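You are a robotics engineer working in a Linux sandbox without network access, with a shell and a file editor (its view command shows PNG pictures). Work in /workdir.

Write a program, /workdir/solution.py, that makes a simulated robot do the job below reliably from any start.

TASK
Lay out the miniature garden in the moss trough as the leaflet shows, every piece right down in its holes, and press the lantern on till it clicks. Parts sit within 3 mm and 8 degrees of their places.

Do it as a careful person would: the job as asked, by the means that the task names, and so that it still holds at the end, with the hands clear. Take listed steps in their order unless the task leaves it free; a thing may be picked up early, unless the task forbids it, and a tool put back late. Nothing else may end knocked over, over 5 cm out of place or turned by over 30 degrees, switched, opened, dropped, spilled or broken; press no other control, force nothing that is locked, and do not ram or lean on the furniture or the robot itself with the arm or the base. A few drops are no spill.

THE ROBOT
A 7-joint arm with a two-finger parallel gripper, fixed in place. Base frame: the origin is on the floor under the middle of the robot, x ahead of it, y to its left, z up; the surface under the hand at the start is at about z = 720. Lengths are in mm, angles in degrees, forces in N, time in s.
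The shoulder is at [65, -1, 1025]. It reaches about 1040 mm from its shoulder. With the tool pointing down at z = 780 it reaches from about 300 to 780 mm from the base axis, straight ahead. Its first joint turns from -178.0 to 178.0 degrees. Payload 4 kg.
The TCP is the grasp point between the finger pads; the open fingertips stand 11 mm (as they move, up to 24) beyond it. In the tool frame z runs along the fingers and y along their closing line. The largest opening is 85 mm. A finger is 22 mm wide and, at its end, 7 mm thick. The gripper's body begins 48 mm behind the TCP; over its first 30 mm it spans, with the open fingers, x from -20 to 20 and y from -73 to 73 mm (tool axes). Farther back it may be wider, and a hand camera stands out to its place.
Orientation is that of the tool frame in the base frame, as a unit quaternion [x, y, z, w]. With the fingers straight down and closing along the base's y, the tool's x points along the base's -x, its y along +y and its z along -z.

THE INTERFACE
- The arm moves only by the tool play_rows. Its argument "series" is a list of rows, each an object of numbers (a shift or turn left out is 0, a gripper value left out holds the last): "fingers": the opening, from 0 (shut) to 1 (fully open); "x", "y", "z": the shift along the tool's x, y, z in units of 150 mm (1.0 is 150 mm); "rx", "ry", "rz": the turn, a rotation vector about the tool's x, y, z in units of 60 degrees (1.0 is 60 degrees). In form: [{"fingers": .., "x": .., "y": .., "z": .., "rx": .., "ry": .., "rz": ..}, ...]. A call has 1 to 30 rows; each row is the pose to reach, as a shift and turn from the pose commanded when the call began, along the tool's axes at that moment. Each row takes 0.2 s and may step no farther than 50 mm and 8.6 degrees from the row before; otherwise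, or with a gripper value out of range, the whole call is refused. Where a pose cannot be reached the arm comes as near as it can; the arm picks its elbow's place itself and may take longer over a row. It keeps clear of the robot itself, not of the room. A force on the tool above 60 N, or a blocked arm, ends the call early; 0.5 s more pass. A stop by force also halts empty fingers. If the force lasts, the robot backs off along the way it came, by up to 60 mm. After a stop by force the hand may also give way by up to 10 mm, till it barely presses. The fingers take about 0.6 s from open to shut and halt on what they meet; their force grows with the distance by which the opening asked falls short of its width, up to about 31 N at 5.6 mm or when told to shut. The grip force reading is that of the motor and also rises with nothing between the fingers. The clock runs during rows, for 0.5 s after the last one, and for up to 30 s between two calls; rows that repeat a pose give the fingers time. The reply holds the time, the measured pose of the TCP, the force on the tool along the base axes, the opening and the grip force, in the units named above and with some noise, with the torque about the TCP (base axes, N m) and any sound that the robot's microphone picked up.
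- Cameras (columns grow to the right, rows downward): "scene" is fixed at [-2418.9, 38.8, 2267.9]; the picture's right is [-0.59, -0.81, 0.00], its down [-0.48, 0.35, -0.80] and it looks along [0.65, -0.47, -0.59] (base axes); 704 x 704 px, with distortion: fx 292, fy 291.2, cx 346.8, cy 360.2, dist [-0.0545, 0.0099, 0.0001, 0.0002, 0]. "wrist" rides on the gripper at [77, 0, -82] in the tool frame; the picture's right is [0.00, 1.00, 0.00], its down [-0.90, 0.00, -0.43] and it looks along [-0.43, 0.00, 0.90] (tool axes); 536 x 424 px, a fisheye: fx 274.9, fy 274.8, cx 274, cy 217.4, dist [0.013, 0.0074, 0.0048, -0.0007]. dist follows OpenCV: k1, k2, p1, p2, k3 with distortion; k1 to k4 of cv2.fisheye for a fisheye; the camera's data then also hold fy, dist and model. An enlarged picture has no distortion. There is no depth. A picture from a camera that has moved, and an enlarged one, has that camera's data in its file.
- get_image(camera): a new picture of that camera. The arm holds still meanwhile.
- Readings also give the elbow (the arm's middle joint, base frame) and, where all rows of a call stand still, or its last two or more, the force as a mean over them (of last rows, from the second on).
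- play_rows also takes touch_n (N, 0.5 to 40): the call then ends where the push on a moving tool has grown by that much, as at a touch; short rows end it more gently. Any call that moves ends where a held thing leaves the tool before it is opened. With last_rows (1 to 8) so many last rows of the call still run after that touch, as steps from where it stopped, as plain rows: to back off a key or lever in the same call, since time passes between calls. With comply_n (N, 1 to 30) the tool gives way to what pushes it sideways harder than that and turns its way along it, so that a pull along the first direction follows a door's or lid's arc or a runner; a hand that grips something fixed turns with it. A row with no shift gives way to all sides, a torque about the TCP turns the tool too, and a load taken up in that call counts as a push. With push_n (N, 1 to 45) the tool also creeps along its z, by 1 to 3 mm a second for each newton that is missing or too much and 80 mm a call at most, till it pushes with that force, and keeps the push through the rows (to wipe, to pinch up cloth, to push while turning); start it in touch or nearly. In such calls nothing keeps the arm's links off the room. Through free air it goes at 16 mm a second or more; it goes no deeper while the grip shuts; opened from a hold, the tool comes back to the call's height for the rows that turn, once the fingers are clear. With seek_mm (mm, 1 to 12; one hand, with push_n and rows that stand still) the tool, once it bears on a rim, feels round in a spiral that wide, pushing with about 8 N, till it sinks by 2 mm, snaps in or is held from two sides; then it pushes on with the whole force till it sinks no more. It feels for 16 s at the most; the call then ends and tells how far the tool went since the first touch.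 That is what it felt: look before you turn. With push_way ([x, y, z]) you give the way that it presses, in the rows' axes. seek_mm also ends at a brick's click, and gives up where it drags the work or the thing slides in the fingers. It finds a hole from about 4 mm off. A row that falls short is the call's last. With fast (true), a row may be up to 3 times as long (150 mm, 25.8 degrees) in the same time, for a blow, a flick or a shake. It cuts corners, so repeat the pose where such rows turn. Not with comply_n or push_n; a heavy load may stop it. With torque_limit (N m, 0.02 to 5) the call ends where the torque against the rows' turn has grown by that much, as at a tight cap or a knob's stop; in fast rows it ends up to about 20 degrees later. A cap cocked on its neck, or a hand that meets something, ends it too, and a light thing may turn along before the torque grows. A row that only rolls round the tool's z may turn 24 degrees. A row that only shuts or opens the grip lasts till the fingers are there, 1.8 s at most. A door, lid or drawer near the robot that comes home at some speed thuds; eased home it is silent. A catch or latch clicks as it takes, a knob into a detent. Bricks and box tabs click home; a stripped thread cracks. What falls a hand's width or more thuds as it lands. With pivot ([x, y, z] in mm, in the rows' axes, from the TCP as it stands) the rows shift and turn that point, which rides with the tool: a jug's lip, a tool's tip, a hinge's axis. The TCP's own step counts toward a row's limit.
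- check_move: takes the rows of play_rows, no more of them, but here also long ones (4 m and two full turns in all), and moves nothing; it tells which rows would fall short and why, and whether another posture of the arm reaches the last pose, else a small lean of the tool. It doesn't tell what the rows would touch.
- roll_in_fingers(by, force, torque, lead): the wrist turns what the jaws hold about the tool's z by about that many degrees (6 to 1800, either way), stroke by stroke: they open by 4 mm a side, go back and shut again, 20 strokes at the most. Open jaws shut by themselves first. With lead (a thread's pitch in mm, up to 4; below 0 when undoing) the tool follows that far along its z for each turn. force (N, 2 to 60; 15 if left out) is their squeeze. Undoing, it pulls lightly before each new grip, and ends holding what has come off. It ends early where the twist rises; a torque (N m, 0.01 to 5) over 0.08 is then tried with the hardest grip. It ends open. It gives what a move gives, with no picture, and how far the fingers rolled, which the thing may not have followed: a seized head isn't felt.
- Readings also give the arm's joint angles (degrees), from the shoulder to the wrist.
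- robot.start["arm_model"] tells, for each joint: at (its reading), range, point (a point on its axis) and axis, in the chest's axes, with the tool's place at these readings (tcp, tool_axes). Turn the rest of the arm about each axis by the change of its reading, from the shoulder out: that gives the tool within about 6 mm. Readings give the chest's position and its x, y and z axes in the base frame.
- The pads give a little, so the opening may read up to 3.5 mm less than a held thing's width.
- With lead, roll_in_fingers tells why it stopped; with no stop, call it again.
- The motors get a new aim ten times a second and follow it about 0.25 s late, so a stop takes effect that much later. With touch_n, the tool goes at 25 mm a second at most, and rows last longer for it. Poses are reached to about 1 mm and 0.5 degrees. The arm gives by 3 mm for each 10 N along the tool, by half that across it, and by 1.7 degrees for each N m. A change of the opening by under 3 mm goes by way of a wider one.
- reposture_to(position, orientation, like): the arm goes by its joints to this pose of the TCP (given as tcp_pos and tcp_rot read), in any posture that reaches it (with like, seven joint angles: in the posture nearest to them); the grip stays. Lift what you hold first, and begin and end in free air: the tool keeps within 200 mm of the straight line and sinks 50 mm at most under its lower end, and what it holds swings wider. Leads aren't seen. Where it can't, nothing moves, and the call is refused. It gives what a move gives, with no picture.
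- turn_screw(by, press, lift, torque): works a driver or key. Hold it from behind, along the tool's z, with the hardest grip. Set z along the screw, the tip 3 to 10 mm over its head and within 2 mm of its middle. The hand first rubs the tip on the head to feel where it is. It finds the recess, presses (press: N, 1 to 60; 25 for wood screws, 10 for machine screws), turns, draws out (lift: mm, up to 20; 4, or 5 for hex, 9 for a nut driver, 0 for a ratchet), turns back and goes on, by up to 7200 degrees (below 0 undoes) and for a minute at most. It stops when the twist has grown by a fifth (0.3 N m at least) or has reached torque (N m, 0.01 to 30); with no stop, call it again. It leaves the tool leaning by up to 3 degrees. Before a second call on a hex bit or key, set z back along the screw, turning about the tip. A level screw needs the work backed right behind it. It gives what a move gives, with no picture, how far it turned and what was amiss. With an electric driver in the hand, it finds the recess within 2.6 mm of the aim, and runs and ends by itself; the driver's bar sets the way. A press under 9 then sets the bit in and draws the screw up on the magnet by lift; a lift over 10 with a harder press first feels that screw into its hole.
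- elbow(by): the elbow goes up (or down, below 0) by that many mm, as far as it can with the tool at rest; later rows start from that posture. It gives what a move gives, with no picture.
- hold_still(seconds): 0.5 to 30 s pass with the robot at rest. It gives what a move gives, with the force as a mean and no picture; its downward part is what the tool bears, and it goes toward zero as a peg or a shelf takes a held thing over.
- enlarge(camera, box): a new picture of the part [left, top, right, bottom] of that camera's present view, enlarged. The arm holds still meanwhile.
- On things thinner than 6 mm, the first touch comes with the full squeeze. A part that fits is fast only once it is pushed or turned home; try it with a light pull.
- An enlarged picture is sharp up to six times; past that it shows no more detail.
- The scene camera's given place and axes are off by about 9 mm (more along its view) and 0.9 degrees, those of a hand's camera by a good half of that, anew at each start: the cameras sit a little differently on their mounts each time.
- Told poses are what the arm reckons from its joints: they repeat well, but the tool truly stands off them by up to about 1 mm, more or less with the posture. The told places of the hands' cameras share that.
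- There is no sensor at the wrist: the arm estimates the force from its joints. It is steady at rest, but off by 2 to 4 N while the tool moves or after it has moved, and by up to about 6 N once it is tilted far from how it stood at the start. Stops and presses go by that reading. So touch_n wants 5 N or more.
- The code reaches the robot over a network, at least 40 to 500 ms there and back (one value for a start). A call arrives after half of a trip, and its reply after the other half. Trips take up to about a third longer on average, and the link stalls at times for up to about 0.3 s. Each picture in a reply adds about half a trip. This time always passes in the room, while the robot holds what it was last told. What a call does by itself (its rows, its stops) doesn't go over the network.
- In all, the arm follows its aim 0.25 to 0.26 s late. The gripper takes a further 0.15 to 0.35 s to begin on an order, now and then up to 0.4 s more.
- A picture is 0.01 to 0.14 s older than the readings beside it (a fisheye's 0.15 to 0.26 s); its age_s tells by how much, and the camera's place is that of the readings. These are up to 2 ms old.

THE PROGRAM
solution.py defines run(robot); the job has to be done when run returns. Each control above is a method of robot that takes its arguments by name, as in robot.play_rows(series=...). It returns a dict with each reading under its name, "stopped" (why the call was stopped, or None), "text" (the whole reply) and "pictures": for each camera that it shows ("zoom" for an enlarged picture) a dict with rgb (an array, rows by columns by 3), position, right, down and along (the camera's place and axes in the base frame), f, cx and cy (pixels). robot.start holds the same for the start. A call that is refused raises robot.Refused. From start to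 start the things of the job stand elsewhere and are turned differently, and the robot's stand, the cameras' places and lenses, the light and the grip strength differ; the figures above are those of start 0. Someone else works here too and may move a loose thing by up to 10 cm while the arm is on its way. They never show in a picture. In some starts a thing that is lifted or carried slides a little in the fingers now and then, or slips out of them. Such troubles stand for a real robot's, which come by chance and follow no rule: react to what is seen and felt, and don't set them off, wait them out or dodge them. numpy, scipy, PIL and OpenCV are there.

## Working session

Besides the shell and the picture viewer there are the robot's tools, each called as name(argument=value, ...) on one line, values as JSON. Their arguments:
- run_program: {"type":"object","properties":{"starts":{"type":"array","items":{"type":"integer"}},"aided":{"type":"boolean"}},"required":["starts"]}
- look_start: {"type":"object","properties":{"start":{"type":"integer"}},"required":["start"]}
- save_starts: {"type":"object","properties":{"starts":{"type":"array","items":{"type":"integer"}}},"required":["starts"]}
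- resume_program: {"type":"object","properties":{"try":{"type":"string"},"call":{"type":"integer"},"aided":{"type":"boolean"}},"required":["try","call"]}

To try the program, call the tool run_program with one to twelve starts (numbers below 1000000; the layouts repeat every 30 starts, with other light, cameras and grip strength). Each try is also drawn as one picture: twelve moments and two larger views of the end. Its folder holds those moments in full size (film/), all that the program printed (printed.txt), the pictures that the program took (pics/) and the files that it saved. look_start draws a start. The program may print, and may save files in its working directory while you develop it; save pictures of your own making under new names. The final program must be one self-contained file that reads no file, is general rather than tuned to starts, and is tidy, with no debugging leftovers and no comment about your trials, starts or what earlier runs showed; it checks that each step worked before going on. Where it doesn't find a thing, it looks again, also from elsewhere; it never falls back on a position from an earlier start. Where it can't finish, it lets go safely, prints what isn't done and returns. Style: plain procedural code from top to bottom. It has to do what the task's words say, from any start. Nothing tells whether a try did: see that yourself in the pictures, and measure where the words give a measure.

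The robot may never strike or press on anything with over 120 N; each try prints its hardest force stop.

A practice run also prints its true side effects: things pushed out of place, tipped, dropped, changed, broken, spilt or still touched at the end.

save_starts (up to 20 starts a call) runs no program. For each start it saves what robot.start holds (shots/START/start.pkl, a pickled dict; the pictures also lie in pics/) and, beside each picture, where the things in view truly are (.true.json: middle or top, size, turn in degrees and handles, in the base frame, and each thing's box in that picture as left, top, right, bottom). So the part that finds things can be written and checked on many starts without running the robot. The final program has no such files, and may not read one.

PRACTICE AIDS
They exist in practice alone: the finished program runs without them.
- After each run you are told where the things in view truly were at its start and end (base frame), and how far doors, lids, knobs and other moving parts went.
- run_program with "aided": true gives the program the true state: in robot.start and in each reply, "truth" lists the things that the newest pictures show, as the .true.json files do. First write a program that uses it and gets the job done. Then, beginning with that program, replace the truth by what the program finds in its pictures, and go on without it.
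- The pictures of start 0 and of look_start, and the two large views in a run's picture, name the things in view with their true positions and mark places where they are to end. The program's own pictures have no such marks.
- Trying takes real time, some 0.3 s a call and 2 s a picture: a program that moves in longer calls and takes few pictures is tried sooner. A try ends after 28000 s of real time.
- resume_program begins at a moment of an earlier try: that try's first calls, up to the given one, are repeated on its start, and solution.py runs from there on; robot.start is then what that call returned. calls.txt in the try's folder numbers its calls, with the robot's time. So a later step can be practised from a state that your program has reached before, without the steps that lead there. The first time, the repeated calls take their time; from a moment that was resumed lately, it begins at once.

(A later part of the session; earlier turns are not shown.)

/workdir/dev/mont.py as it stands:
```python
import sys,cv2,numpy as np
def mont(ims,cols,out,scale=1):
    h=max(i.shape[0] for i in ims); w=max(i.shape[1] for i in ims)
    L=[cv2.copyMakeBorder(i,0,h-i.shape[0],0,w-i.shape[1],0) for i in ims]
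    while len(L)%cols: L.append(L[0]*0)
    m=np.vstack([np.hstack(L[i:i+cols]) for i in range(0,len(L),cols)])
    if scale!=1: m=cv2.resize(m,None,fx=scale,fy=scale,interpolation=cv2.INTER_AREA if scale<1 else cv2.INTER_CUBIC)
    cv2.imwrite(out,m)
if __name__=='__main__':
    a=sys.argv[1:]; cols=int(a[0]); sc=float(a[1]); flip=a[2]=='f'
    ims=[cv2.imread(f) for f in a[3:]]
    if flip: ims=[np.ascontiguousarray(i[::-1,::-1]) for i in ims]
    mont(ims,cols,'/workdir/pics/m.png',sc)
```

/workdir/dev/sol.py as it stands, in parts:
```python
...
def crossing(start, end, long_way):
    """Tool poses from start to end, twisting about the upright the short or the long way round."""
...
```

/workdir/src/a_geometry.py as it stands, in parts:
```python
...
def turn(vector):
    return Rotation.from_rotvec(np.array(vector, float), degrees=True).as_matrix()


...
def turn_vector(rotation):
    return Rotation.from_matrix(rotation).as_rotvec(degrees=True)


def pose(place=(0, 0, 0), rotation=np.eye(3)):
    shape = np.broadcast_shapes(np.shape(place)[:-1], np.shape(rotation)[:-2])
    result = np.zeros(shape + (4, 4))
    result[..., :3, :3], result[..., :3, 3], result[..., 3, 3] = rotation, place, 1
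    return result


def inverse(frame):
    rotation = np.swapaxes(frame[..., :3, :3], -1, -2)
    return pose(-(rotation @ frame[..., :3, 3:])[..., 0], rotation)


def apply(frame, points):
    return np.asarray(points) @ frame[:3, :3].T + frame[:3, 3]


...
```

```bash
cd /workdir && grep -n "heard" runs/012_start6/replies.txt | cut -c1-700; echo; grep -n "heard" runs/012_start5/replies.txt | cut -c1-400; sed -n 931,936p runs/012_start6/replies.txt | cut -c1-420
```

```text
886:887 play_rows {} 1 t: 1338.7 | tcp_pos: [385.1, 279.9, 999.2] | tcp_rot: [0.836, 0.549, 0.001, -0.003] | force: [-0.6, -0.2, 1.7] | mean force: [-0.65, 0.05, 1.64] | ft_torque: [-0.03, -0.04, -0.09] | finger_gap: 27.2 | gripper_force: 0.1 | joint angles: [30.3, 19.7, -14.1, 92.1, -175.2, -68.8, -158.8] | elbow: [184.0, 66.0, 1421.9] | joints allow a turn about the tool's z of: [10.0, -360.0] | chest position: [-0.1, -0.1, 1024.8] | chest axes: [[1.0, 0.0, 0.0], [0.0, 1.0, 0.0], [0.0, 0.0, 1.0]] | heard: thud
932:933 play_rows {'touch_n': 6} 11 t: 1410.9 | tcp_pos: [492.9, 372.4, 840.9] | tcp_rot: [0.924, -0.382, -0.001, -0.001] | force: [-0.6, -0.4, 5.6] | ft_torque: [-0.03, 0.04, -0.08] | finger_gap: 18.9 | gripper_force: 40.9 | joint angles: [50.5, 46.8, 18.7, 76.3, -15.8, 59.4, -74.1] | elbow: [260.1, 234.1, 1312.0] | joints allow a turn about the tool's z of: [120.0, -300.0] | chest position: [-0.2, -0.2, 1024.8] | chest axes: [[1.0, 0.0, 0.0001], [0.0, 1.0, 0.0001], [-0.0001, -0.0001, 1.0]] | heard: snap

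1147:1148 play_rows {'touch_n': 6} 10 t: 2023.0 | tcp_pos: [387.1, 547.0, 836.8] | tcp_rot: [0.925, -0.38, -0.007, -0.007] | force: [0.4, -0.4, 2.1] | ft_torque: [-0.24, 0.28, 0.18] | finger_gap: 18.9 | gripper_force: 24.8 | joint angles: [66.4, 55.4, 18.8, 58.3, -17.7, 68.2, -93.4] | elbow: [204.1, 316.0, 1262.0] | joints allow a turn about the tool's z of: [90.0, -300.0] | chest position: [0.1, 
1349:1351 play_rows {} 1 t: 2397.8 | tcp_pos: [279.9, 370.0, 1000.6] | tcp_rot: [0.869, 0.494, -0.002, 0.002] | force: [0.3, 1.1, 0.0] | mean force: [0.09, 1.18, -0.04] | ft_torque: [-0.41, 0.14, 0.14] | finger_gap: 26.4 | gripper_force: 0.0 | joint angles: [101.6, 28.6, 64.9, 93.2, 153.7, -75.7, -153.5] | elbow: [27.1, 204.0, 1392.0] | joints allow a turn about the tool's z of: [50.0, -350.0] | c
1350:1352 play_rows {} 8 t: 2401.2 | tcp_pos: [279.5, 369.7, 1055.8] | tcp_rot: [0.869, 0.494, -0.002, 0.002] | force: [-0.5, 0.9, 0.2] | mean force: [-0.24, 1.2, -0.03] | ft_torque: [-0.22, 0.09, 0.02] | finger_gap: 26.4 | gripper_force: 0.0 | joint angles: [108.3, 40.2, 92.9, 85.9, 139.9, -95.2, -139.5] | elbow: [-15.0, 266.0, 1341.9] | joints allow a turn about the tool's z of: [50.0, -50.0] | 
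1575:1579 play_rows {} 1 t: 2743.3 | tcp_pos: [360.5, 306.4, 999.3] | tcp_rot: [-0.085, 0.996, -0.001, -0.003] | force: [0.7, 1.8, -0.3] | mean force: [0.58, 1.83, -0.24] | ft_torque: [-0.35, 0.26, -0.14] | finger_gap: 32.8 | gripper_force: 0.0 | joint angles: [19.3, 23.6, -37.7, 91.0, -165.2, -70.9, -49.7] | elbow: [218.0, 48.0, 1412.0] | joints allow a turn about the tool's z of: [130.0, -270.0]
1616:1621 play_rows {} 1 t: 2803.9 | tcp_pos: [367.1, 300.1, 1000.1] | tcp_rot: [0.926, 0.378, 0.0, 0.002] | force: [0.6, 0.8, -0.5] | mean force: [0.53, 0.87, -0.48] | ft_torque: [-0.15, 0.41, -0.06] | finger_gap: 33.2 | gripper_force: 0.1 | joint angles: [1.0, 38.7, -75.6, 90.7, -142.1, -80.8, 144.3] | elbow: [318.1, -6.0, 1357.2] | joints allow a turn about the tool's z of: [350.0, -60.0] | che
932 play_rows {} 3 t: 1408.2 | tcp_pos: [492.6, 372.1, 851.5] | tcp_rot: [0.924, -0.382, -0.001, -0.001] | force: [0.6, -1.8, 1.9] | mean force: [0.56, -1.87, 1.82] | ft_torque: [0.16, 0.16, -0.07] | finger_gap: 18.9 | gripper_force: 41.0 | joint angles: [50.6, 46.0, 18.9, 75.7, -15.6, 60.7, -74.3] | elbow: [256.8, 231.2, 1316.0] | joints allow a turn about the tool's z of: [120.0, -290.0] | chest position: [-0.1, -0
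933 play_rows {'touch_n': 6} 11 t: 1410.9 | tcp_pos: [492.9, 372.4, 840.9] | tcp_rot: [0.924, -0.382, -0.001, -0.001] | force: [-0.6, -0.4, 5.6] | ft_torque: [-0.03, 0.04, -0.08] | finger_gap: 18.9 | gripper_force: 40.9 | joint angles: [50.5, 46.8, 18.7, 76.3, -15.8, 59.4, -74.1] | elbow: [260.1, 234.1, 1312.0] | joints allow a turn about the tool's z of: [120.0, -300.0] | chest position: [-0.2, -0.2, 1024.8] | chest
934 play_rows {'touch_n': 28} 10 t: 1413.5 | tcp_pos: [494.5, 374.3, 840.6] | tcp_rot: [0.924, -0.382, 0.003, -0.007] | force: [-1.6, -2.2, 20.4] | ft_torque: [0.03, 0.03, 0.23] | finger_gap: 18.9 | gripper_force: 40.5 | joint angles: [50.5, 46.8, 18.6, 76.4, -16.0, 58.6, -74.1] | elbow: [260.1, 234.1, 1312.0] | joints allow a turn about the tool's z of: [120.0, -300.0] | chest position: [-0.5, -0.4, 1024.8] | chest 
935 play_rows {} 1 t: 1415.2 | tcp_pos: [495.3, 374.8, 840.1] | tcp_rot: [0.924, -0.382, 0.002, -0.006] | force: [0.1, -0.8, 1.1] | mean force: [-0.16, -0.46, 1.34] | ft_torque: [-0.02, 0.07, 0.13] | finger_gap: 27.2 | gripper_force: 0.0 | joint angles: [50.4, 46.9, 18.6, 76.2, -15.9, 58.7, -74.1] | elbow: [261.0, 233.9, 1311.0] | joints allow a turn about the tool's z of: [120.0, -300.0] | chest position: [-0.1, -0.
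936 play_rows {} 8 t: 1417.4 | tcp_pos: [492.4, 372.4, 881.3] | tcp_rot: [0.924, -0.382, -0.002, -0.001] | force: [-0.5, -2.0, 0.0] | mean force: [-0.4, -2.08, -0.06] | ft_torque: [0.23, -0.1, -0.03] | finger_gap: 27.2 | gripper_force: 0.0 | joint angles: [50.5, 44.0, 19.2, 73.6, -14.8, 64.8, -75.0] | elbow: [251.0, 223.0, 1326.1] | joints allow a turn about the tool's z of: [120.0, -290.0] | chest position: [-0.1, -
937 play_rows {} 1 t: 1418.5 | tcp_pos: [492.4, 372.4, 881.3] | tcp_rot: [0.924, -0.382, -0.002, -0.001] | force: [-0.6, -2.2, 0.0] | mean force: [-0.56, -2.09, 0.03] | ft_torque: [0.31, -0.12, -0.06] | finger_gap: 35.2 | gripper_force: 0.0 | joint angles: [50.5, 44.0, 19.2, 73.6, -14.8, 64.8, -75.0] | elbow: [251.0, 223.0, 1326.1] | joints allow a turn about the tool's z of: [120.0, -290.0] | chest position: [-0.1, 
```

```bash
cd /workdir && sed -n 205,258p runs/012_start5/log.txt | cut -c1-230; cat runs/012_start5/printed.txt | tail -20 | cut -c1-300; ls runs/012_start5
```

```text
[ 654 c392 v100] elbow 30.86 [14.6, 47.7, -39.1, 83.0, 51.1, 37.4, 88.9]
[ 657 c393 v100]   now [27.1, 42.3, -15.2, 83.8, 22.0, 29.1, 109.2]
[ 657 c394 v100] CHECK would fall short: row 20, 21, 22, 23, 24, 25, 26, 27, 28, 29, 30 (row 20: joint 7 at its end (1 is at the shoulder); short by 1.0 mm and 95.0 degrees; another posture of the arm reaches the last pose)
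[ 657 c395 v100] CHECK would fall short: row 13, 14, 15, 16, 17, 18, 19, 20, 21, 22, 23 (row 13: joint 7 at its end (1 is at the shoulder); short by 4.0 mm and 7.0 degrees; another posture of the arm reaches the last pose)
[ 657 c395 v100] no direct route [27.1, 42.3, -15.2, 83.8, 22.0, 29.1, 109.2] [[  34.   71.   -0.   23.   -7.   83. -110.]]
[ 669 c401 v101]    close loose 0.65 0.77 tight 0.64 0.76 (([0.2, 1.1, 0.5]), ([ 0.3, -0.6,  0.5])) (([ 0.1,  0.7, -0.1]), ([ 0.3,  0.5, -0. ]))
[ 676 c404 v101]    grip 31.6 32 24.6 [1.4, -0.5, 1.6]
[ 680 c408 v102]    close loose 0.42 0.79 tight 0.40 0.75 (([ 0.1, -0.2,  1.6]), ([-0. , -0.6,  0.2])) (([ 0.1, -0.3,  0.2]), ([-0. , -0.5, -0. ]))
[ 680 c408 v102]    in hand at [ 88.  50. 800.] tilt 1 err [0.2 0.2 2.3] true tilt 1
[ 680 c408 v102]    target [ 0.  -1.3  0.2] 0.03 [257. 210.]
[ 682 c410 v103]    close loose 0.56 0.79 tight 0.54 0.75 (([0.1, 0.1, 1.4]), ([-0.1, -0. ,  0.7])) (([ 0. , -0.1,  0.2]), ([-0.1,  0. ,  0. ]))
[ 682 c410 v103]    in hand at [ 88.  49. 783.] tilt 0 err [0.6 0.5 2.1] true tilt 1
[ 682 c410 v103]    target [ 0.2 -1.   0.2] -0.09 [214. 174.]
[ 688 c412 v103]    lower [ 0.4 -0.   3. ] [-0.1, -0.1, 0.7] stopped in row 17: the force on the tool changed by as much as was asked; the commanded pose now lies on the row's line, as far along as the tool got 0
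[ 706 c423 v106] inspect well True 0.65 0.85 at [ 89.  48. 765.] tilt 0 err [ 0.8 -0.5  1.9] true tilt 0
[ 706 c423 v106] plan well tilt 0 total 1.1 pick 0.1 own 0.5 leave 0.5 togo 0.0 w 32 lean 0 -> 0 final depth 16 short 0
[ 706 c424 v106] CHECK would fall short: row 25, 26, 27, 28, 29, 30 (row 25: joint 7 at its end (1 is at the shoulder); short by 1.0 mm and 99.0 degrees; another posture of the arm reaches the last pose)
[ 706 c425 v106] CHECK would fall short: row 13, 14, 15, 16, 17, 18, 19, 20, 21, 22, 23, 24, 25, 26, 27, 28, 29, 30 (row 13: joint 7 at its end (1 is at the shoulder); short by 1.0 mm and 3.0 degrees; another posture of the arm re
[ 706 c425 v106] no direct route [28.1, 38.7, -28.5, 91.0, 36.1, 31.1, 102.6] [[ 47.  63.   0.  38.   0.  79. -53.]]
[ 716 c431 v107]    close loose 0.71 0.86 tight 0.71 0.86 (([-0.1,  0.2, -0. ]), ([-0.1, -0.2, -0.5])) (([-0.1,  0.1, -0. ]), ([-0.1,  0.1, -0. ]))
[ 724 c434 v107]    grip 31.6 32 24.7 [-0.5, 0.7, -0.3]
[ 728 c438 v108]    close loose 0.48 0.79 tight 0.46 0.75 (([0.1, 0.5, 1.5]), ([-0.2, -0.2, -2.2])) (([0.1, 0.3, 0.2]), ([-0.2,  0.1,  0. ]))
[ 728 c438 v108]    in hand at [ 88.  50. 800.] tilt 0 err [ 0.4 -0.1  2.5] true tilt 0
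[ 728 c438 v108]    target [ 0.1 -1.   0.1] 0.14 [260. 210.]
[ 730 c440 v109]    close loose 0.61 0.80 tight 0.59 0.78 (([0. , 0.2, 1. ]), ([-0.2, -0.1,  0.3])) (([0. , 0.1, 0.2]), ([-0.1, -0.1, -0. ]))
[ 730 c440 v109]    in hand at [ 88.  49. 782.] tilt 1 err [ 0.3 -0.5  2.2] true tilt 0
[ 730 c440 v109]    target [ 0.2 -1.1  0.1] -0.1 [197. 159.]
[ 736 c442 v109]    lower [-0.3 -0.1  3.1] [0.0, -0.6, 0.6] stopped in row 17: the force on the tool changed by as much as was asked; the commanded pose now lies on the row's line, as far along as the tool got 0
[ 738 c444 v110]    close loose 0.61 0.79 tight 0.60 0.78 (([0.1, 0.1, 0.8]), ([-0.1, -0.1,  0.8])) (([0.1, 0. , 0.1]), ([-0.2, -0.1, -0. ]))
[ 738 c444 v110]    in hand at [ 88.  48. 782.] tilt 1 err [0.  0.5 1.6] true tilt 0
[ 738 c444 v110]    target [ 0.3 -0.9  0.2] -0.08 [198. 159.]
[ 744 c446 v110]    lower [0.3 0.2 3.2] [1.2, 0.0, 0.8] stopped in row 17: the force on the tool changed by as much as was asked; the commanded pose now lies on the row's line, as far along as the tool got 0
[ 746 c448 v111]    close loose 0.61 0.79 tight 0.60 0.79 (([0.1, 0.1, 0.5]), ([-0.2,  0.1, -1.6])) (([0.1, 0. , 0.1]), ([-0.2, -0. , -0.1]))
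[ 746 c448 v111]    in hand at [ 88.  49. 782.] tilt 0 err [-0.1 -0.   2.4] true tilt 0
[ 746 c448 v111]    target [ 0.1 -1.1  0.1] -0.04 [188. 152.]
[ 751 c450 v111]    lower [-0.1  0.1  3. ] [1.9, -0.9, 2.0] stopped in row 17: the force on the tool changed by as much as was asked; the commanded pose now lies on the row's line, as far along as the tool got 0
[ 751 c450 v111] SETBACK well it does not go into its holes
[ 766 c461 v114]   spot well [ 92.  45. 764.] (3083, 2992, 0.59, 0.73)
[ 778 c470 v117] inspect well True 0.63 0.76 at [ 89.  49. 765.] tilt 0 err [ 0.8 -0.1  1.3] true tilt 0
[ 778 c470 v117] plan well tilt 0 total 1.8 pick 0.3 own 0.5 leave 1.1 togo 0.0 w 32 lean 7 -> 7 final depth 16 short 0
[ 778 c470 v117] elbow 32.61 [4.8, 42.4, -40.8, 110.2, 5.5, 3.4, -26.0]
[ 783 c471 v117]   now [21.3, 36.0, -15.2, 111.1, -82.0, 16.5, 55.0]
[ 790 c474 v118]    close loose 0.64 0.85 tight 0.64 0.85 (([ 0.9, -0.1, -0.1]), ([ 0.4,  0. , -0. ])) (([ 0.6, -0.1, -0. ]), ([ 1.1, -0.1,  0.2]))
[ 796 c477 v118]    grip 31.6 32 24.8 [0.9, -1.1, -1.4]
[ 798 c479 v118] CHECK would fall short: row 22, 23, 24, 25, 26, 27, 28, 29, 30 (row 22: joint 7 at its end (1 is at the shoulder); short by 2.0 mm and 129.0 degrees; another posture of the arm reaches the last pose)
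[ 798 c480 v118] CHECK would fall short: row 10, 11, 12, 13, 14, 15, 16, 17, 18, 19, 20, 21, 22, 23 (row 10: joint 7 at its end (1 is at the shoulder); short by 0.0 mm and 6.0 degrees; another posture of the arm reaches the last p
[ 798 c480 v118] no direct route [43.2, 71.8, -8.4, 24.8, 2.6, 88.6, 133.7] [[ 51.  65.   0.  38.   8.  78. -98.]]
[ 810 c486 v119]    close loose 0.57 0.80 tight 0.57 0.79 (([0.1, 0.1, 0.5]), ([-0.1,  0.4, -0.7])) (([0.1, 0.1, 0.1]), ([-0.2,  0.2,  0. ]))
[ 810 c486 v119]    in hand at [ 86.  51. 801.] tilt 0 err [-0.6  0.2  1.9] true tilt 0
[ 810 c486 v119]    target [ 0.2 -1.2  0.1] -0.08 [225. 180.]
[ 812 c488 v120]    close loose 0.68 0.80 tight 0.68 0.81 (([0.1, 0. , 0.1]), ([-0. ,  0.2, -0.2])) (([0., 0., 0.]), ([-0.1,  0.1, -0. ]))
[ 812 c488 v120]    in hand at [ 88.  49. 782.] tilt 0 err [-0.7  0.5  1.9] true tilt 0
[ 812 c488 v120]    target [ 0.1 -1.   0.1] -0.02 [179. 146.]
[ 818 c490 v120]    lower [-0.3  0.1  2.9] [0.1, 0.6, 1.4] stopped in row 17: the force on the tool changed by as much as was asked; the commanded pose now lies on the row's line, as far along as the tool got 0
fir: the fingers did not close on it as planned
fir: it has shifted too far in the fingers
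lantern: the arm stopped short (None)
lantern: the arm stopped short (None)
lantern: the arm stopped short (None)
lantern: the arm stopped short (None)
lantern: the arm stopped short (None)
lantern: the arm stopped short (None)
lantern: the arm finds no way there
lantern: it is nowhere to be seen
lantern: it is nowhere to be seen
toadstool: the arm finds no way there
toadstool: the arm finds no way there
toadstool: there is no room to grip it
toadstool: there is no room to grip it
toadstool: there is no room to grip it
toadstool: there is no room to grip it
toadstool: there is no room to grip it
toadstool: it has shifted too far in the fingers
fence: the arm stopped short (None)
calls.txt
film
film.png
log.txt
marks
pics
printed.txt
replies.txt
solution.py
views
```

```bash
cd /workdir/dev && cat > t12.py <<'EOF'
from data import *
d=sys.argv[1]; last=None
for f in sorted(glob.glob(d+'/views/*.pkl')):
    v=pickle.load(open(f,'rb'))
    for t in v['truth'] or []:
        if 'trough' in t['name']:
            cur=(t['centre'],t['yaw'])
            if cur!=last: print(f[-7:],t['name'],cur, apply(inverse(v['kit']),t['centre'])); last=cur
print({t['name'] for f in sorted(glob.glob(d+'/views/*.pkl'))[:35] for t in pickle.load(open(f,'rb'))['truth']})
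EOF
python3 t12.py ../runs/012_start5;python3 t12.py ../runs/012_start6; grep calibrated ../runs/012_start[56]/log.txt; grep PLACED ../runs/012_start[56]/log.txt
```

```text
001.pkl moss trough ([426.0, 532.0, 746.0], -45.0) [426. 532. 746.]
083.pkl moss trough ([425.0, 530.0, 746.0], -45.0) [  0.1   -1.78 745.37]
089.pkl moss trough ([425.0, 529.0, 746.0], -45.0) [  0.81  -2.48 745.37]
284.pkl moss trough ([425.0, 530.0, 746.0], -45.0) [  0.1   -1.78 745.37]
500.pkl moss trough ([426.0, 530.0, 746.0], -45.0) [  0.81  -1.06 745.37]
540.pkl moss trough ([425.0, 530.0, 746.0], -45.0) [  0.1   -1.78 745.37]
{'post lantern', 'model cottage', 'thatched roof', 'arched bridge', 'spotted toadstool', 'garden seat', 'model lamp post', 'moss trough', 'plant guide card', 'brick chimney', 'model fir tree', 'well canopy', 'stone well', 'picket fence', 'miniature garden leaflet', 'kitchen scale'}
001.pkl moss trough ([532.0, 355.0, 746.0], -45.0) [532. 355. 746.]
{'stone well', 'kitchen scale tare button', 'well canopy', 'model fir tree', 'picket fence', 'arched bridge', 'model cottage', 'plant guide card', 'post lantern', 'thatched roof', 'spotted toadstool', 'brick chimney', 'model lamp post', 'garden seat', 'miniature garden leaflet', 'moss trough'}
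../runs/012_start5/log.txt:[  31 c22 v7] calibrated 6 [ 0.6 -1.3  5.8  0.  -0.1  0.5  1.5 -0.8  0.6  1.1] 0.31 [426.2 531.3   0.6] [  0.    0.  -45.4]
../runs/012_start6/log.txt:[  35 c23 v7] calibrated 6 [-2.6 -0.3 10.9  0.1  0.   0.1 -4.6 -3.3 -0.1 -0.3] 0.18 [532.1 354.9  -0.1] [  0.    0.  -45.3]
../runs/012_start5/log.txt:[1230 c716 v170] PLACED canopy [ 1.1 -1.3  0.4] 1.2
../runs/012_start5/log.txt:[1458 c859 v207] PLACED bridge [ 1.2 -1.1  0.4] 0.67
../runs/012_start5/log.txt:[1854 c1063 v249] PLACED fir [ 0.1 -1.2 -0.6] 0.38
../runs/012_start5/log.txt:[1934 c1110 v257] PLACED post [ 1.3 -1.4  0.5] 0.18
../runs/012_start5/log.txt:[3118 c1792 v403] PLACED toadstool [ 1.1 -1.   0.6] 0.33
../runs/012_start5/log.txt:[4132 c2370 v523] PLACED fence [ 1.6 -0.6  0.6] 0.33
../runs/012_start5/log.txt:[4307 c2470 v544] PLACED fence [ 1.6 -0.3  1.3] 0.45
../runs/012_start6/log.txt:[ 933 c631 v154] PLACED canopy [-0.1  0.7  0.2] 0.58
../runs/012_start6/log.txt:[1074 c731 v184] PLACED bridge [0.3 0.1 0.7] 0.46
../runs/012_start6/log.txt:[1246 c823 v202] PLACED fir [ 0.7 -0.2 -0. ] 0.17
../runs/012_start6/log.txt:[1304 c859 v211] PLACED post [ 0.6 -0.1  0.5] 0.14
../runs/012_start6/log.txt:[1432 c947 v227] PLACED lantern [ 0.5 -0.2  0.4] 0.15
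../runs/012_start6/log.txt:[1495 c984 v236] PLACED toadstool [0.9 0.7 0.7] 0.39
../runs/012_start6/log.txt:[1687 c1094 v256] PLACED toadstool [ 0.4 -0.   0.9] 0.44
../runs/012_start6/log.txt:[1879 c1206 v278] PLACED seat [ 0.5 -0.6  0.5] 0.43
../runs/012_start6/log.txt:[1947 c1247 v287] PLACED fence [ 0.9 -0.1  0.8] 0.72
../runs/012_start6/log.txt:[2004 c1287 v296] PLACED fence [-0.1 -0.2  0.7] 0.77
../runs/012_start6/log.txt:[2084 c1330 v305] PLACED fence [0.4 0.4 0.6] 0.24
```

```bash
cd /workdir && grep " v8[0-9]\]" runs/012_start5/log.txt | grep -v "CHECK\|  now\|elbow " | cut -c1-330
```

```text
[ 468 c297 v80]    close loose 0.78 0.80 tight 0.78 0.80 (([ 0.5,  0.1, -0.2]), ([0.3, 0.1, 0. ])) (([ 0.4,  0.1, -0.1]), ([0.4, 0.1, 0.1]))
[ 475 c300 v80]    grip 50.0 50.8 25.3 [0.3, -0.1, 0.5]
[ 479 c304 v81]    close loose 0.80 0.79 tight 0.79 0.78 (([-0. , -0.2,  1.3]), ([ 0.6, -0.3,  0.2])) (([-0. , -0.3,  0.8]), ([ 0.5, -0.2,  0.2]))
[ 479 c304 v81]    in hand at [-90.  46. 810.] tilt 0 err [ 0.2 -0.5  1.4] true tilt 0
[ 479 c304 v81]    target [-0.8  0.2  0.1] 0.02 [208. 173.]
[ 481 c306 v82]    close loose 0.80 0.79 tight 0.80 0.79 (([0. , 0. , 0.5]), ([-0.1, -0.1, -0.1])) (([0. , 0. , 0.3]), ([-0.1, -0. , -0.1]))
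[ 481 c306 v82]    in hand at [-90.  46. 794.] tilt 0 err [0.4 0.6 1.5] true tilt 0
[ 481 c306 v82]    target [-0.5  0.6  0.3] -0.08 [199. 168.]
[ 485 c308 v82]    lower [-0.6 -0.4 14.5] [-0.3, 1.1, -0.3] stopped in row 8: the force on the tool changed by as much as was asked; the commanded pose now lies on the row's line, as far along as the tool got 0
[ 503 c309 v82]    seek [ 0.2 -2.7  2.7] [-0.2, -1.8, 2.7] t: 502.6
[ 523 c320 v85] inspect cottage True 0.71 0.60 at [-90.  43. 776.] tilt 0 err [ 0.  -0.6  1.7] true tilt 0
[ 523 c320 v85] plan cottage tilt 0 total 0.9 pick 0.5 own 0.0 leave 0.4 togo 0.0 w 50.8 lean 23 -> 23 final depth 16 short 0
[ 528 c324 v86]    close loose 0.79 0.80 tight 0.79 0.79 (([ 1.1, -0.3, -0.3]), ([-0.2,  0.3,  0.1])) (([ 0.9, -0.3, -0.1]), ([0.3, 0.2, 0.2]))
[ 535 c327 v86]    grip 50.0 50.8 24.4 [0.0, -0.1, 1.1]
[ 540 c332 v87]    close loose 0.77 0.78 tight 0.77 0.77 (([0.2, 0.2, 1.1]), ([-0.1,  0. ,  0.3])) (([0.1, 0.2, 0.6]), ([-0. ,  0.2,  0.4]))
[ 540 c332 v87]    in hand at [-90.  46. 811.] tilt 0 err [-0.1 -0.2  1.3] true tilt 0
[ 540 c332 v87]    target [-0.5 -1.4 -0.3] 0.35 [96. 76.]
[ 542 c334 v88]    close loose 0.79 0.79 tight 0.79 0.79 (([0. , 0.1, 0.4]), ([-0.1, -0.3, -0. ])) (([0. , 0.1, 0.2]), ([-0. , -0.2, -0. ]))
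[ 542 c334 v88]    in hand at [-91.  44. 793.] tilt 0 err [-0.4  0.1  1.4] true tilt 0
[ 542 c334 v88]    target [-0.3 -1.2 -0.2] 0.14 [96. 69.]
[ 546 c336 v88]    lower [ 0.1 -0.4 14.8] [-1.2, -0.1, -0.4] stopped in row 7: the force on the tool changed by as much as was asked; the commanded pose now lies on the row's line, as far along as the tool got 0
[ 564 c337 v88]    seek [-0.7 -2.9  3.1] [2.2, 1.4, 6.4] t: 564.1
[ 566 c338 v88] SETBACK cottage the arm stopped short (None)
[ 570 c343 v88] no direct route [90.3, 53.8, 48.5, 75.3, -42.5, 46.6, -173.6] [[ 45.  61.   0.  24. -22.  96.  12.]]
```

```bash
cd /workdir && grep -h "reposture" runs/012_start[56]/replies.txt | python3 -c "
import sys,re
n=0;bad=0
for l in sys.stdin:
    like=[round(float(x)) for x in re.search(r\"'like': \[(.*?)\]\",l).group(1).split(',')]
    q=[round(float(x)) for x in re.search(r'joint angles: \[(.*?)\]',l).group(1).split(',')]
    n+=1
    if max(abs(a-b) for a,b in zip(like,q))>15: bad+=1; print(l.split()[0],like,q, l[l.find('chest axes')+70:][:200].strip())
print(n,bad)
" | tail -30; python3 -c "
import pickle;s=pickle.load(open('shots/0/start.pkl','rb'));print(s['arm_model'])"
```

```text
38 0
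{'at': [80.98, 18.33, 3.34, 79.09, -1.08, 82.62, 102.27], 'range': [[-175.0, 175.0], [-126.0, 126.0], [-175.0, 175.0], [2.0, 145.0], [-175.0, 175.0], [-117.0, 117.0], [-175.0, 175.0]], 'point': [[60.0, 0.0, -128.4], [65.3, -0.8, 0.0], [82.0, 63.5, 199.7], [86.1, 130.2, 399.3], [124.0, 333.5, 372.4], [146.2, 436.1, 358.8], [146.0, 436.1, 191.3]], 'axis': [[0.0, 0.0, 1.0], [-0.9876, 0.1567, 0.0], [-0.0493, -0.3105, -0.9493], [-0.9773, 0.211, -0.0183], [-0.2116, -0.9689, 0.1286], [-0.977, 0.2134, 0.0003], [0.0004, 0.0, 1.0]], 'slides': [False, False, False, False, False, False, False], 'tcp': [145.9, 436.1, 49.3], 'tool_axes': [[-1.0, 0.0009, 0.0004], [0.0009, 1.0, 0.0], [-0.0004, 0.0, -1.0]]}
```

```bash
cd /workdir && for s in 5 6; do grep -B9 "finds no way" runs/012_start$s/log.txt | sed 's/would fall short: row [0-9, ]*//; s/(1 is at the shoulder)//' | cut -c1-200; echo ======; done; grep -h "SETBACK" runs/012_start[56]/log.txt | cut -d']' -f2 | sort | uniq -c
```

```text
[2375 c1335 v302] elbow 66.16 [-5.8, 46.5, -56.4, 120.7, 29.2, -2.6, 33.0]
[2380 c1336 v302]   now [19.4, 32.9, -17.0, 121.6, 81.7, -28.8, -28.0]
[2384 c1339 v303]    close loose 0.63 0.80 tight 0.63 0.79 (([ 0.7, -0.7, -0.5]), ([0.2, 0.8, 0.2])) (([ 0.5, -0.6, -0. ]), ([ 0.2,  0.2, -0. ]))
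[2390 c1342 v303]    grip 18.9 19 25.3 [0.9, 1.2, 1.9]
[2392 c1344 v303] CHECK (row 12: joint 7 at its end ; short by 1.0 mm and 10.0 degrees; another posture of the arm reaches the last pose)
[2392 c1345 v303] CHECK (row 23: joint 7 at its end ; short by 0.0 mm and 106.0 degrees; another posture of the arm reaches the last pose)
[2392 c1345 v303] no direct route [71.0, 55.4, 28.9, 58.0, 155.2, -71.2, -122.2] [[  59.   54.   -0.   54.    0.   72. -105.]]
[2396 c1349 v303] CHECK (row 8: joint 6, 7 at its end ; short by 13.0 mm and 5.0 degrees; another posture of the arm reaches the last pose)
[2396 c1350 v303] CHECK (row 20: joint 6, 7 at its end ; short by 7.0 mm and 132.0 degrees; another posture of the arm reaches the last pose)
[2396 c1350 v303] SETBACK lantern the arm finds no way there
--
[2735 c1568 v359] elbow 71.78 [41.1, 60.1, -53.9, 82.1, -129.4, -64.1, -93.8]
[2737 c1569 v359]   now [59.3, 48.4, -15.2, 82.9, -165.8, -50.8, -68.8]
[2737 c1570 v359] CHECK (row 23: joint 5, 7 at its end ; short by 0.0 mm and 41.0 degrees; another posture of the arm reaches the last pose)
[2737 c1571 v359] CHECK (row 21: joint 5, 7 at its end ; short by 12.0 mm and 9.0 degrees; another posture of the arm reaches the last pose)
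[2737 c1571 v359] no direct route [59.3, 48.4, -15.2, 82.9, -165.8, -50.8, -68.8] [[45. 54. -0. 61.  0. 65. -1.]]
[2737 c1572 v359] CHECK (row 24: joint 5, 7 at its end ; short by 1.0 mm and 42.0 degrees; another posture of the arm reaches the last pose)
[2737 c1573 v359] CHECK (row 20: joint 5, 7 at its end ; short by 7.0 mm and 4.0 degrees; another posture of the arm reaches the last pose)
[2741 c1577 v359] CHECK (row 23: joint 5, 7 at its end ; short by 1.0 mm and 38.0 degrees; another posture of the arm reaches the last pose)
[2741 c1578 v359] CHECK (row 21: joint 5, 7 at its end ; short by 13.0 mm and 8.0 degrees; another posture of the arm reaches the last pose)
[2741 c1578 v359] SETBACK toadstool the arm finds no way there
--
[2787 c1608 v366]    close loose 0.36 0.71 tight 0.36 0.69 (([ 0.3,  0.4, -0.8]), ([ 0.3,  0.8, -0.1])) (([ 0.1,  0.1, -0. ]), ([0.2, 0.4, 0.1]))
[2793 c1611 v366]    grip 24.8 24.4 24.8 [1.4, 2.0, 1.1]
[2795 c1612 v366] elbow 202.43 [-8.4, 90.1, -82.4, 77.0, -134.9, -84.8, 95.4]
[2797 c1613 v366]   now [2.6, 68.1, -39.9, 77.4, -175.4, -71.3, 126.1]
[2797 c1614 v366] CHECK (row 16: joint 7 at its end ; short by 7.0 mm and 6.0 degrees; another posture of the arm reaches the last pose)
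[2797 c1615 v366] CHECK (row 25: joint 6, 7 at its end ; short by 3.0 mm and 97.0 degrees; another posture of the arm reaches the last pose)
[2797 c1615 v366] no direct route [2.6, 68.1, -39.9, 77.4, -175.4, -71.3, 126.1] [[ 30.  60.   0.  56. -30.  74. 115.]]
[2802 c1619 v366] CHECK (row 8: joint 7 at its end ; short by 14.0 mm and 5.0 degrees; another posture of the arm reaches the last pose)
[2802 c1620 v366] CHECK (row 19: joint 7 at its end ; short by 3.0 mm and 132.0 degrees; another posture of the arm reaches the last pose)
[2802 c1620 v366] SETBACK toadstool the arm finds no way there
======
[1327 c873 v215]    close loose 0.70 0.82 tight 0.69 0.82 (([-0.1, -0.1,  0.8]), ([-0.1,  0.5, -0.1])) (([-0.1, -0. ,  0. ]), ([-0.1,  0.2, -0. ]))
[1332 c876 v215]    grip 18.9 19 40.7 [1.0, -0.5, 1.4]
[1334 c878 v215] CHECK (row 20: joint 5, 7 at its end ; short by 2.0 mm and 165.0 degrees; another posture of the arm reaches the last pose)
[1334 c879 v215] CHECK (row 2: joint 5, 7 at its end ; short by 9.0 mm and 7.0 degrees; another posture of the arm reaches the last pose)
[1334 c879 v215] no direct route [54.7, 49.0, -5.5, 80.4, -174.9, -50.6, -175.0] [[ 41.  44.   0.  74.  -0.  62. -86.]]
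[1334 c880 v215] CHECK (row 17: joint 5, 7 at its end ; short by 5.0 mm and 159.0 degrees; another posture of the arm reaches the last pose)
[1334 c881 v215] CHECK (row 2: joint 5, 7 at its end ; short by 11.0 mm and 2.0 degrees; another posture of the arm reaches the last pose)
[1337 c885 v215] CHECK (row 20: joint 5, 7 at its end ; short by 3.0 mm and 160.0 degrees; another posture of the arm reaches the last pose)
[1337 c886 v215] CHECK (row 4: joint 5, 7 at its end ; short by 10.0 mm and 6.0 degrees; another posture of the arm reaches the last pose)
[1337 c886 v215] SETBACK lantern the arm finds no way there
======
      1  SETBACK bridge it is not where it was
      1  SETBACK canopy the arm stopped short (None)
      2  SETBACK cottage it does not go into its holes
      2  SETBACK cottage the arm stopped short (None)
      1  SETBACK fence the arm stopped short (None)
      1  SETBACK fir it has shifted too far in the fingers
      1  SETBACK fir the arm stopped short (None)
      5  SETBACK fir the fingers did not close on it as planned
      2  SETBACK lantern it is nowhere to be seen
      2  SETBACK lantern the arm finds no way there
      7  SETBACK lantern the arm stopped short (None)
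      1  SETBACK seat it has shifted too far in the fingers
      2  SETBACK toadstool it has shifted too far in the fingers
      2  SETBACK toadstool the arm finds no way there
      1  SETBACK toadstool the arm stopped short (None)
      5  SETBACK toadstool there is no room to grip it
      2  SETBACK well it does not go into its holes
```

```bash
cd /workdir && cat runs/012_start[56]/replies.txt | python3 -c "
import sys,re
import numpy as np
np.set_printoptions(suppress=True,precision=1,linewidth=200)
def arr(p,l): return np.array([float(x) for x in re.search(p+r': \[(.*?)\]',l).group(1).split(',')])
prev=None
for l in sys.stdin:
    if 'joint angles' not in l: continue
    t=float(re.search(r' t: ([\d.]+)',l).group(1)); q=arr('joint angles',l)
    if 'reposture' in l and prev: print(l.split()[0],'dt %.1f'%(t-prev[0]),'dq',(q-prev[1]).round(),'like err',(q-arr(\"'like'\",l)),'pos',arr('tcp_pos',l)-arr(\"'position'\",l))
    prev=t,q
" | head -24; grep -m2 reposture runs/012_start5/replies.txt | cut -c600-; grep -A3 -B1 "^ *1348\|^ *1576" runs/012_start5/calls.txt | cut -c1-200
```

```text
348 dt 7.7 dq [ -68.  -23. -107.  -23.   55.    3.  135.] like err [ 0.3 -0.2  0.7  0.  -0.3 -0.1  0.5] pos [-0.1  0.1  0.4]
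398 dt 1.4 dq [ -7.   0. -10.  -1.   4.   1.  -3.] like err [-0.6 -0.1 -0.6 -0.1  0.2  0.1 -0.1] pos [-0.3 -0.3  0.1]
428 dt 1.1 dq [ 4. -0.  6.  0. -2. -0.  2.] like err [-1.   0.  -1.2 -0.2  0.4  0.2 -0.3] pos [-0.2  0.2  0.5]
483 dt 2.1 dq [-17.  -0. -24.  -1.   8.  -0.  -8.] like err [ 0.3  0.1  0.6 -0.3 -0.1  0.3  0.2] pos [ 0.3 -0.1 -0.2]
526 dt 11.5 dq [ -40.   -5.  -51.   -2. -167.  138. -104.] like err [ 0.7 -0.1  1.   0.1 -0.1 -0.2  0.3] pos [0.4 0.3 0.1]
626 dt 1.7 dq [-13.  -0. -18.  -0.   6.  -0.  -6.] like err [-0.8  0.1 -0.8 -0.3  0.2  0.3  0.1] pos [0.2 0.3 0.1]
806 dt 9.8 dq [-11.   4. -46. -25.  58.   6. 176.] like err [-0.1  0.1  0.  -0.3  0.1  0.3  0.2] pos [ 0.6 -0.2  0.3]
855 dt 12.6 dq [ -39.  -44.  -40.   48. -176.  158. -175.] like err [-0.5  0.1 -0.4 -0.2  0.   0.1  0.2] pos [0.3 0.7 0. ]
871 dt 11.5 dq [ 80.  -9.  82. -27. 170.  99. 169.] like err [-0.2  0.1 -0.  -0.4 -0.1  0.3  0.2] pos [0.6 0.7 0.4]
1009 dt 10.9 dq [ 78. -22.  78. -20. 177. 108. 170.] like err [-1.4  0.  -1.6  0.   0.5 -0.1 -0.2] pos [ 0.2 -0.3 -0.3]
1107 dt 13.9 dq [  38.  -12.   60.    1.  153.  144. -154.] like err [-0.9  0.1 -1.2 -0.3  0.6  0.1 -0.3] pos [0.4 0.8 0.1]
1131 dt 1.0 dq [-0.  0.  0. -0.  0.  0.  0.] like err [-2.1  0.3 -2.5 -0.4  0.7  0.3 -0.7] pos [0.1 0.3 0.1]
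1270 dt 8.9 dq [  66.  -11.   86.  -21.  -40.   21. -159.] like err [-1.7  0.2 -2.1 -0.2  0.9  0.1 -0.7] pos [ 0.6  0.2 -0.5]
1503 dt 14.4 dq [ -44.   -9.  -66.   -1. -153.  144.  153.] like err [-2.2 -0.1 -2.9  0.2  1.3 -0.4 -1.2] pos [-0.2 -0.2 -0.7]
1655 dt 17.2 dq [  39.  -13.   62.    1.  152.  144. -154.] like err [-1.1  0.  -1.3  0.   0.6 -0.2 -0.7] pos [ 0.  -0.1 -0.3]
1710 dt 1.9 dq [-16.  -0. -22.  -1.   8.  -0.  -7.] like err [ 0.5 -0.2  0.9  0.2 -0.3 -0.3  0.5] pos [-0.5 -0.1 -0.2]
1750 dt 1.0 dq [0. 0. 0. 0. 0. 0. 0.] like err [-0.8  0.  -1.   0.1  0.5 -0.1 -0.3] pos [-0.6  0.1 -0.4]
2110 dt 9.9 dq [ -32.   -2.  -18.  -34.  -98.   53. -176.] like err [-0.2 -0.1  0.1  0.2 -0.2 -0.3  0.5] pos [-0.   0.  -0.8]
2149 dt 1.7 dq [-11.   0. -15.  -1.   5.   0.  -5.] like err [-1.4  0.1 -1.5 -0.2  0.3  0.2  0.1] pos [ 0.3 -0.4 -0.3]
2224 dt 13.0 dq [  20.   -8.   11.    8. -166.  149. -152.] like err [-0.1  0.  -0.  -0.1  0.2  0.  -0.1] pos [ 0.9  0.6 -0.1]
2269 dt 0.9 dq [ 2. -0.  3. -0. -1.  0.  1.] like err [-1.5  0.  -1.8 -0.2  0.7  0.1 -0.6] pos [ 0.3 -0.   0.6]
2345 dt 13.0 dq [ -33.   -4.  -46.   -1. -163.  140.  -94.] like err [-0.7  0.  -0.6 -0.1  0.1 -0.1  0.3] pos [0.5 0.6 0.3]
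2381 dt 14.8 dq [ -32.  -27.  -40.   33. -175.  168. -176.] like err [-1.8  0.1 -2.3 -0.2  0.8  0.  -0.5] pos [ 0.6  0.8 -0.1]
2418 dt 1.7 dq [-11.  -0. -15.   0.   5.  -1.  -5.] like err [-0.2 -0.1  0.2  0.  -0.2 -0.2  0.6] pos [0.5 0.7 0.1]
0.2, 1024.8] | chest axes: [[1.0, 0.0, 0.0], [0.0, 1.0, 0.0], [0.0, 0.0, 1.0]]
-0.2, 1024.8] | chest axes: [[1.0, 0.0, 0.0], [0.0, 1.0, 0.0], [0.0, 0.0, 1.0]]
1347 2396.1 s check_move
1348 2396.3 s check_move
1349 2397.8 s play_rows
1350 2401.2 s play_rows
1351 2402.7 s elbow
--
1575 2743.3 s play_rows
1576 2745.7 s play_rows
1577 2745.9 s check_move
1578 2746.1 s check_move
1579 2750.8 s play_rows
```

```bash
cd /workdir/dev && cat > t13.py <<'EOF'
from data import *
import re
S=pickle.load(open('/workdir/shots/0/start.pkl','rb')); M=S['arm_model']
P=np.array(M['point'])+S['chest position']; A=np.array(M['axis']); AT=np.array(M['at']); T0=pose(np.array(M['tcp'])+S['chest position'],np.array(M['tool_axes']).T)
def fk(q):
    T=np.eye(4); ax=[];pt=[]
    for R,p,a in zip(turn(A*(q-AT)[:,None]),P,A):
        ax.append(T[:3,:3]@a); pt.append(apply(T,p)); T=T@pose(p-R@p,R)
    T=T@T0; ax=np.array(ax); return T,np.c_[np.radians(np.cross(ax,T[:3,3]-pt)),ax].T
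def sim(q,tools,W):
    for t in tools:
        for _ in range(2):
            T,J=fk(q); e=np.r_[t[:3,3]-T[:3,3],turn_vector(t[:3,:3]@T[:3,:3].T)]
            q=q+W*(np.linalg.pinv(J*W)@e)
    return q
def arr(p,l): return np.array([float(x) for x in re.search(p+r': \[(.*?)\]',l).group(1).split(',')])
D=[]
for s in (5,6):
  prev=None
  for l in open(f'../runs/012_start{s}/replies.txt'):
    if 'joint angles' not in l: continue
    T=pose(arr('tcp_pos',l),Rotation.from_quat(arr('tcp_rot',l)).as_matrix()); q=arr('joint angles',l)
    if prev and ' play_rows {} ' in l:
        n=int(l.split()[3]); tools=crossing(prev[0],T,False)
        if n==len(tools)+3 and n>10: D.append((prev[1],tools,q))
    prev=T,q
print(len(D)); pickle.dump(D,open('/tmp/ik.pkl','wb'))
if __name__=='__main__':
  E=[]
  for k,(q0,tools,q) in enumerate(D[::3]):
    p=sim(q0,tools,np.ones(7)); E.append(abs(p-q).max())
    if k%8==0: print(q0.round(),q.round(),(p-q).round())
  print(np.percentile(E,[50,75,90,97]))
EOF
python3 t13.py
```

```text
502
[ 53.   2.  -1. 122.   1.  26.  -0.] [ 78.  41.  20.  69.   1.  64. -82.] [-3. -0. -5. -0.  4.  0. -3.]
[ 28.  60. -24.  40. -15.  83.  79.] [63. 55.  1. 29.  1. 91. 13.] [ 0. -0.  0.  0. -0. -0.  0.]
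[ 47.  63.  14.  38. -20.  81. -82.] [ 30.  61.  -3.  38. -23.  87. -26.] [ 0. -0.  0.  0. -0.  0.  0.]
[ 84.  42.  18. 115. -77. -26.  45.] [ 37.  51.  24.  73. -58.  73.  34.] [ 3.  1.  6.  0. -4.  3.  2.]
[ 13.  60. -38.  41.   5.  75.  24.] [ 29.  40. -39.  74.   3.  70.  -1.] [-0.  0. -0. -0. -0.  0.  0.]
[ 57.  70.  44.  25. -14.  94.   5.] [ 20.  38.  -8.  89.  -7.  26. 142.] [ 0. -0.  1.  0. -1.  0.  1.]
[ 53.  72. -25.  29. -13.  92.  37.] [101.  64.   4.  34.  23.  90.   2.] [ 0.  0.  0. -0. -0.  0.  0.]
[ 97.  20.  23. 116.  42.  23. -85.] [ 16.  47. -39.  76.  -6.  59.  -9.] [ 4. -2.  8.  0. -8.  1.  5.]
[  93.   22.   70.  120.  168.  -28. -151.] [  22.   28.   46.  106.  123.  -68. -104.] [-2. -1. -3.  0.  1.  2. -1.]
[  6.  58.  -8.  68. -30.  82.  96.] [60. 54. 15. 52.  2. 93. 42.] [-0. -0. -0.  0.  0.  0. -0.]
[106.  42.  38. 127. -69. -18.  26.] [ 20.  40.  -4.  90. -41.  56.  31.] [-6.  1. -9. -0.  7. -3. -5.]
[ 71.  59.  18.  48. -15.  75. -11.] [ 18.  67.  12.  23. -24. 105.  16.] [ 0.  0.  1.  0. -1.  0.  0.]
[ 97.  47.  12.  75.  28.  67. -26.] [  76.   28.   20.  102.  -33.   31. -107.] [ 0.  0.  1.  0. -0.  0.  0.]
[ 43.  46.  24.  68. -39.  82. -43.] [ 64.  63.  21.  32.  -1. 105.   6.] [-0.  0. -0. -0. -0.  0. -0.]
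[ 16.  30. -24.  97. -15.  29.  17.] [ 64.  49.  -4.  43.   4.  74. -23.] [ 0. -0.  1.  0. -0. -0.  0.]
[ 51.  53.  13.  58. -11.  70.   6.] [ 14.  67.  21.  24. -13.  78.   9.] [ 0. -0.  1.  0. -1. -0.  0.]
[ 43.  61.  37.  49. -32.  79. -60.] [ 50.  61.  35.  37. -15.  91. -30.] [ 0.  0.  1.  0. -1.  0.  0.]
[ 16.  18.   3. 110.  27.  30.  -1.] [-37.  35. -18.  84. -23.  56.  44.] [-1.  0. -2.  0.  1. -0. -1.]
[ 52.  46.  19.  74. -14.  63. -77.] [ 47.  54.  10.  42.  -5.  96. -42.] [ 0.  0.  0. -0. -0.  0. -0.]
[ 9. 19. -1. 92.  0. 69.  0.] [13. 54. -8. 55. 16. 94. 40.] [ 0. -0. -0.  0.  0. -0. -0.]
[ 94.  32.   5. 105.  41.  45.  -3.] [-15.  65. -65. 121.  38.  12.  42.] [-0.  0. -1.  0.  3.  0. -2.]
[ 1.01  2.9  11.63 64.6 ]
```

```bash
cd /workdir && grep -h -B3 "shifted too far" runs/012_start[56]/log.txt | grep -v CHECK | cut -c1-150; cat runs/012_start[56]/log.txt | grep inspect | python3 -c "
import sys,collections,numpy as np
D=collections.defaultdict(list)
for l in sys.stdin:
    w=l.split('] ',1)[1].split(); D[w[1]].append((float(w[3]),float(w[4])))
for k,v in D.items(): v=np.array(v); print(k,len(v),np.sort(v[:,0])[:3],np.median(v[:,0]),np.sort(v[:,1])[:3],np.median(v[:,1]))
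"; grep -h "   grip" runs/012_start[56]/log.txt | awk -F']' '{print $2}' | awk '{print $3, $2}' | sort -n | uniq -c | awk '{printf "%s:%s(x%s) ",$2,$3,$1}'; echo; grep -h "lower\|plan" runs/012_start[56]/log.txt | python3 -c "
import sys,re
for l in sys.stdin:
    w=l.split('] ',1)[1]
    if w.startswith('plan'): print('|',w.split()[1],'F' if 'final' in w else 'S',end=' ')
    elif 'lower' in w: print(re.search(r'\[(.*?)\]',w).group(1).split()[-1],end=' ')
"
```

```text
[1810 c1034 v242]    grip 31.6 30 24.6 [1.3, 1.0, 1.5]
[1818 c1038 v243]    close loose 0.03 0.74 tight 0.03 0.74 (([0.2, 0.1, 0.1]), ([-0.1, -0.2, -0.3])) (([0.1, 0.1, 0. ]), ([ 0., -0., -0.]))
[1818 c1038 v243]    searched in hand 0.03 0.75
[1818 c1038 v243] SETBACK fir it has shifted too far in the fingers
--
[3037 c1747 v393] no direct route [15.6, 71.9, -23.6, 34.6, 3.5, 82.7, 110.5] [[ 23.  71.  -0.  47. -47.  89. -55.]]
[3048 c1753 v394]    close loose -0.14 0.72 tight -0.14 0.72 (([ 0.1, -0.2,  0.2]), ([ 0.3, -0.8,  0.3])) (([ 0. , -0.2,  0. ]), ([-0. , -0.5,  0.1]))
[3048 c1753 v394]    searched in hand -0.13 0.72
[3048 c1753 v394] SETBACK toadstool it has shifted too far in the fingers
--
[1588 c1032 v244]    close loose -0.11 0.73 tight -0.12 0.72 (([-0.3, -0.1,  0.7]), ([-1.3,  0.7, -1.4])) (([-0.2, -0.1,  0. ]), ([-0.8,  0.5, -1. ]))
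[1588 c1032 v244]    searched in hand -0.12 0.73
[1588 c1032 v244] SETBACK toadstool it has shifted too far in the fingers
--
[1730 c1119 v260]   now [83.0, 56.1, -9.4, 76.4, 26.9, 69.5, 175.5]
[1735 c1122 v261]    close loose -0.02 0.77 tight -0.03 0.73 (([ 0.3, -0.1,  2.3]), ([1.5, 0.3, 0.6])) (([0.2, 0. , 0.1]), ([0.4, 0.1, 0.1]))
[1735 c1122 v261]    searched in hand -0.02 0.77
[1735 c1122 v261] SETBACK seat it has shifted too far in the fingers
cottage 18 [0.64 0.67 0.69] 0.745 [0.6  0.62 0.62] 0.66
well 18 [0.55 0.56 0.57] 0.645 [0.7  0.74 0.75] 0.795
canopy 4 [0.63 0.68 0.69] 0.685 [0.65 0.65 0.68] 0.665
bridge 6 [0.08 0.23 0.26] 0.28 [0.24 0.63 0.68] 0.68
fir 12 [0.25 0.63 0.65] 0.67 [0.64 0.64 0.66] 0.6950000000000001
post 4 [0.37 0.47 0.53] 0.5 [0.67 0.76 0.77] 0.765
lantern 10 [0.49 0.5  0.53] 0.565 [0.65 0.71 0.72] 0.76
toadstool 17 [0.55 0.55 0.55] 0.62 [0.62 0.65 0.65] 0.71
seat 13 [0.7  0.72 0.76] 0.8 [0.62 0.64 0.65] 0.69
fence 22 [0.66 0.68 0.71] 0.87 [0.48 0.51 0.52] 0.555
4:3.8(x3) 4:4.1(x13) 12:12.1(x1) 12:12.2(x1) 19:18.0(x1) 19:18.4(x1) 19:18.9(x7) 24:24.0(x1) 24.4:24.3(x1) 24.4:24.5(x4) 24.4:24.8(x1) 24.4:25.0(x2) 30:31.6(x2) 30:32.3(x1) 30:32.5(x2) 30:32.6(x1) 30:32.8(x1) 30:33.2(x1) 32:31.3(x1) 32:31.6(x5) 32:31.7(x8) 32:32.0(x4) 36:34.9(x2) 40:40.0(x11) 40:40.5(x1) 40.6:40.0(x3) 50.8:49.9(x8) 50.8:50.0(x6) 56:55.9(x1) 56.0:55.9(x1) 56.0:56.0(x1) 
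| cottage F 3. 2.9 | cottage F 3.1 3.2 3. | cottage F 3. 2.6 | cottage F 3.3 3.3 3.1 | cottage F | cottage F 2.9 | cottage F 14.5 | cottage F 14.8 | cottage F 17. | well F 3. | well F 3.1 3.2 3. | well F 2.9 | well F 2.7 | well F 3. | well F 2.4 | well F 2.7 | well F 3.4 3.5 3.3 | well F 3. | canopy F 9.5 | bridge F | bridge F 4.7 | fir F | fir F 13.1 11.5 | fir S 1. | fir F | fir F | fir F | fir F | post F 11. | lantern F 7.5 7.5 0.2 -0.4 | lantern F 0.6 -0.6 | lantern F 1.1 -0.5 | lantern F -0.2 -0.5 | lantern F 12.5 11.8 | lantern F 0.7 -0.6 | lantern F | toadstool F | toadstool F | toadstool S 1.2 | toadstool F | toadstool F 1.2 | seat F 11.7 | seat F 10.8 | seat F 12.6 | seat F 12.8 | seat F 12. | seat F 12. | seat F 11.9 | seat F 12.1 | seat F 12.7 | fence F 12.9 | fence F 13.1 | fence F 13.6 | fence F 13.1 | fence F 13.5 | fence F 10.9 | fence F 12.7 | fence F 14.2 | fence F 11.9 | fence F 12.3 | fence F | fence F 1.3 | fence F 12.1 | fence F 1.4 | cottage F 2.9 | cottage F 2.9 | cottage F 3. 2.9 | cottage F 2.7 | cottage F 3. | cottage F 2.8 | cottage F 2.7 | cottage F 3. 2.8 | cottage F 3.1 2.7 | well F 2.3 | well F 2.5 | well F 3.1 2.7 | well F 2.8 | well F 2.9 | well F 2.3 | well F 2.6 | well F 2.5 | well F 3.6 3.2 2.9 | canopy F 0.9 | bridge F 0.8 | fir S 0.3 | fir F | fir F 0.6 | post F 1. | lantern F | lantern F 0.2 -0.3 | toadstool F 0.8 | toadstool S | toadstool S | toadstool F 0.6 | seat F | seat S 0.3 | seat F 0.1 | fence F 0.5 | fence F 0.7 | fence F 0.5 
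```

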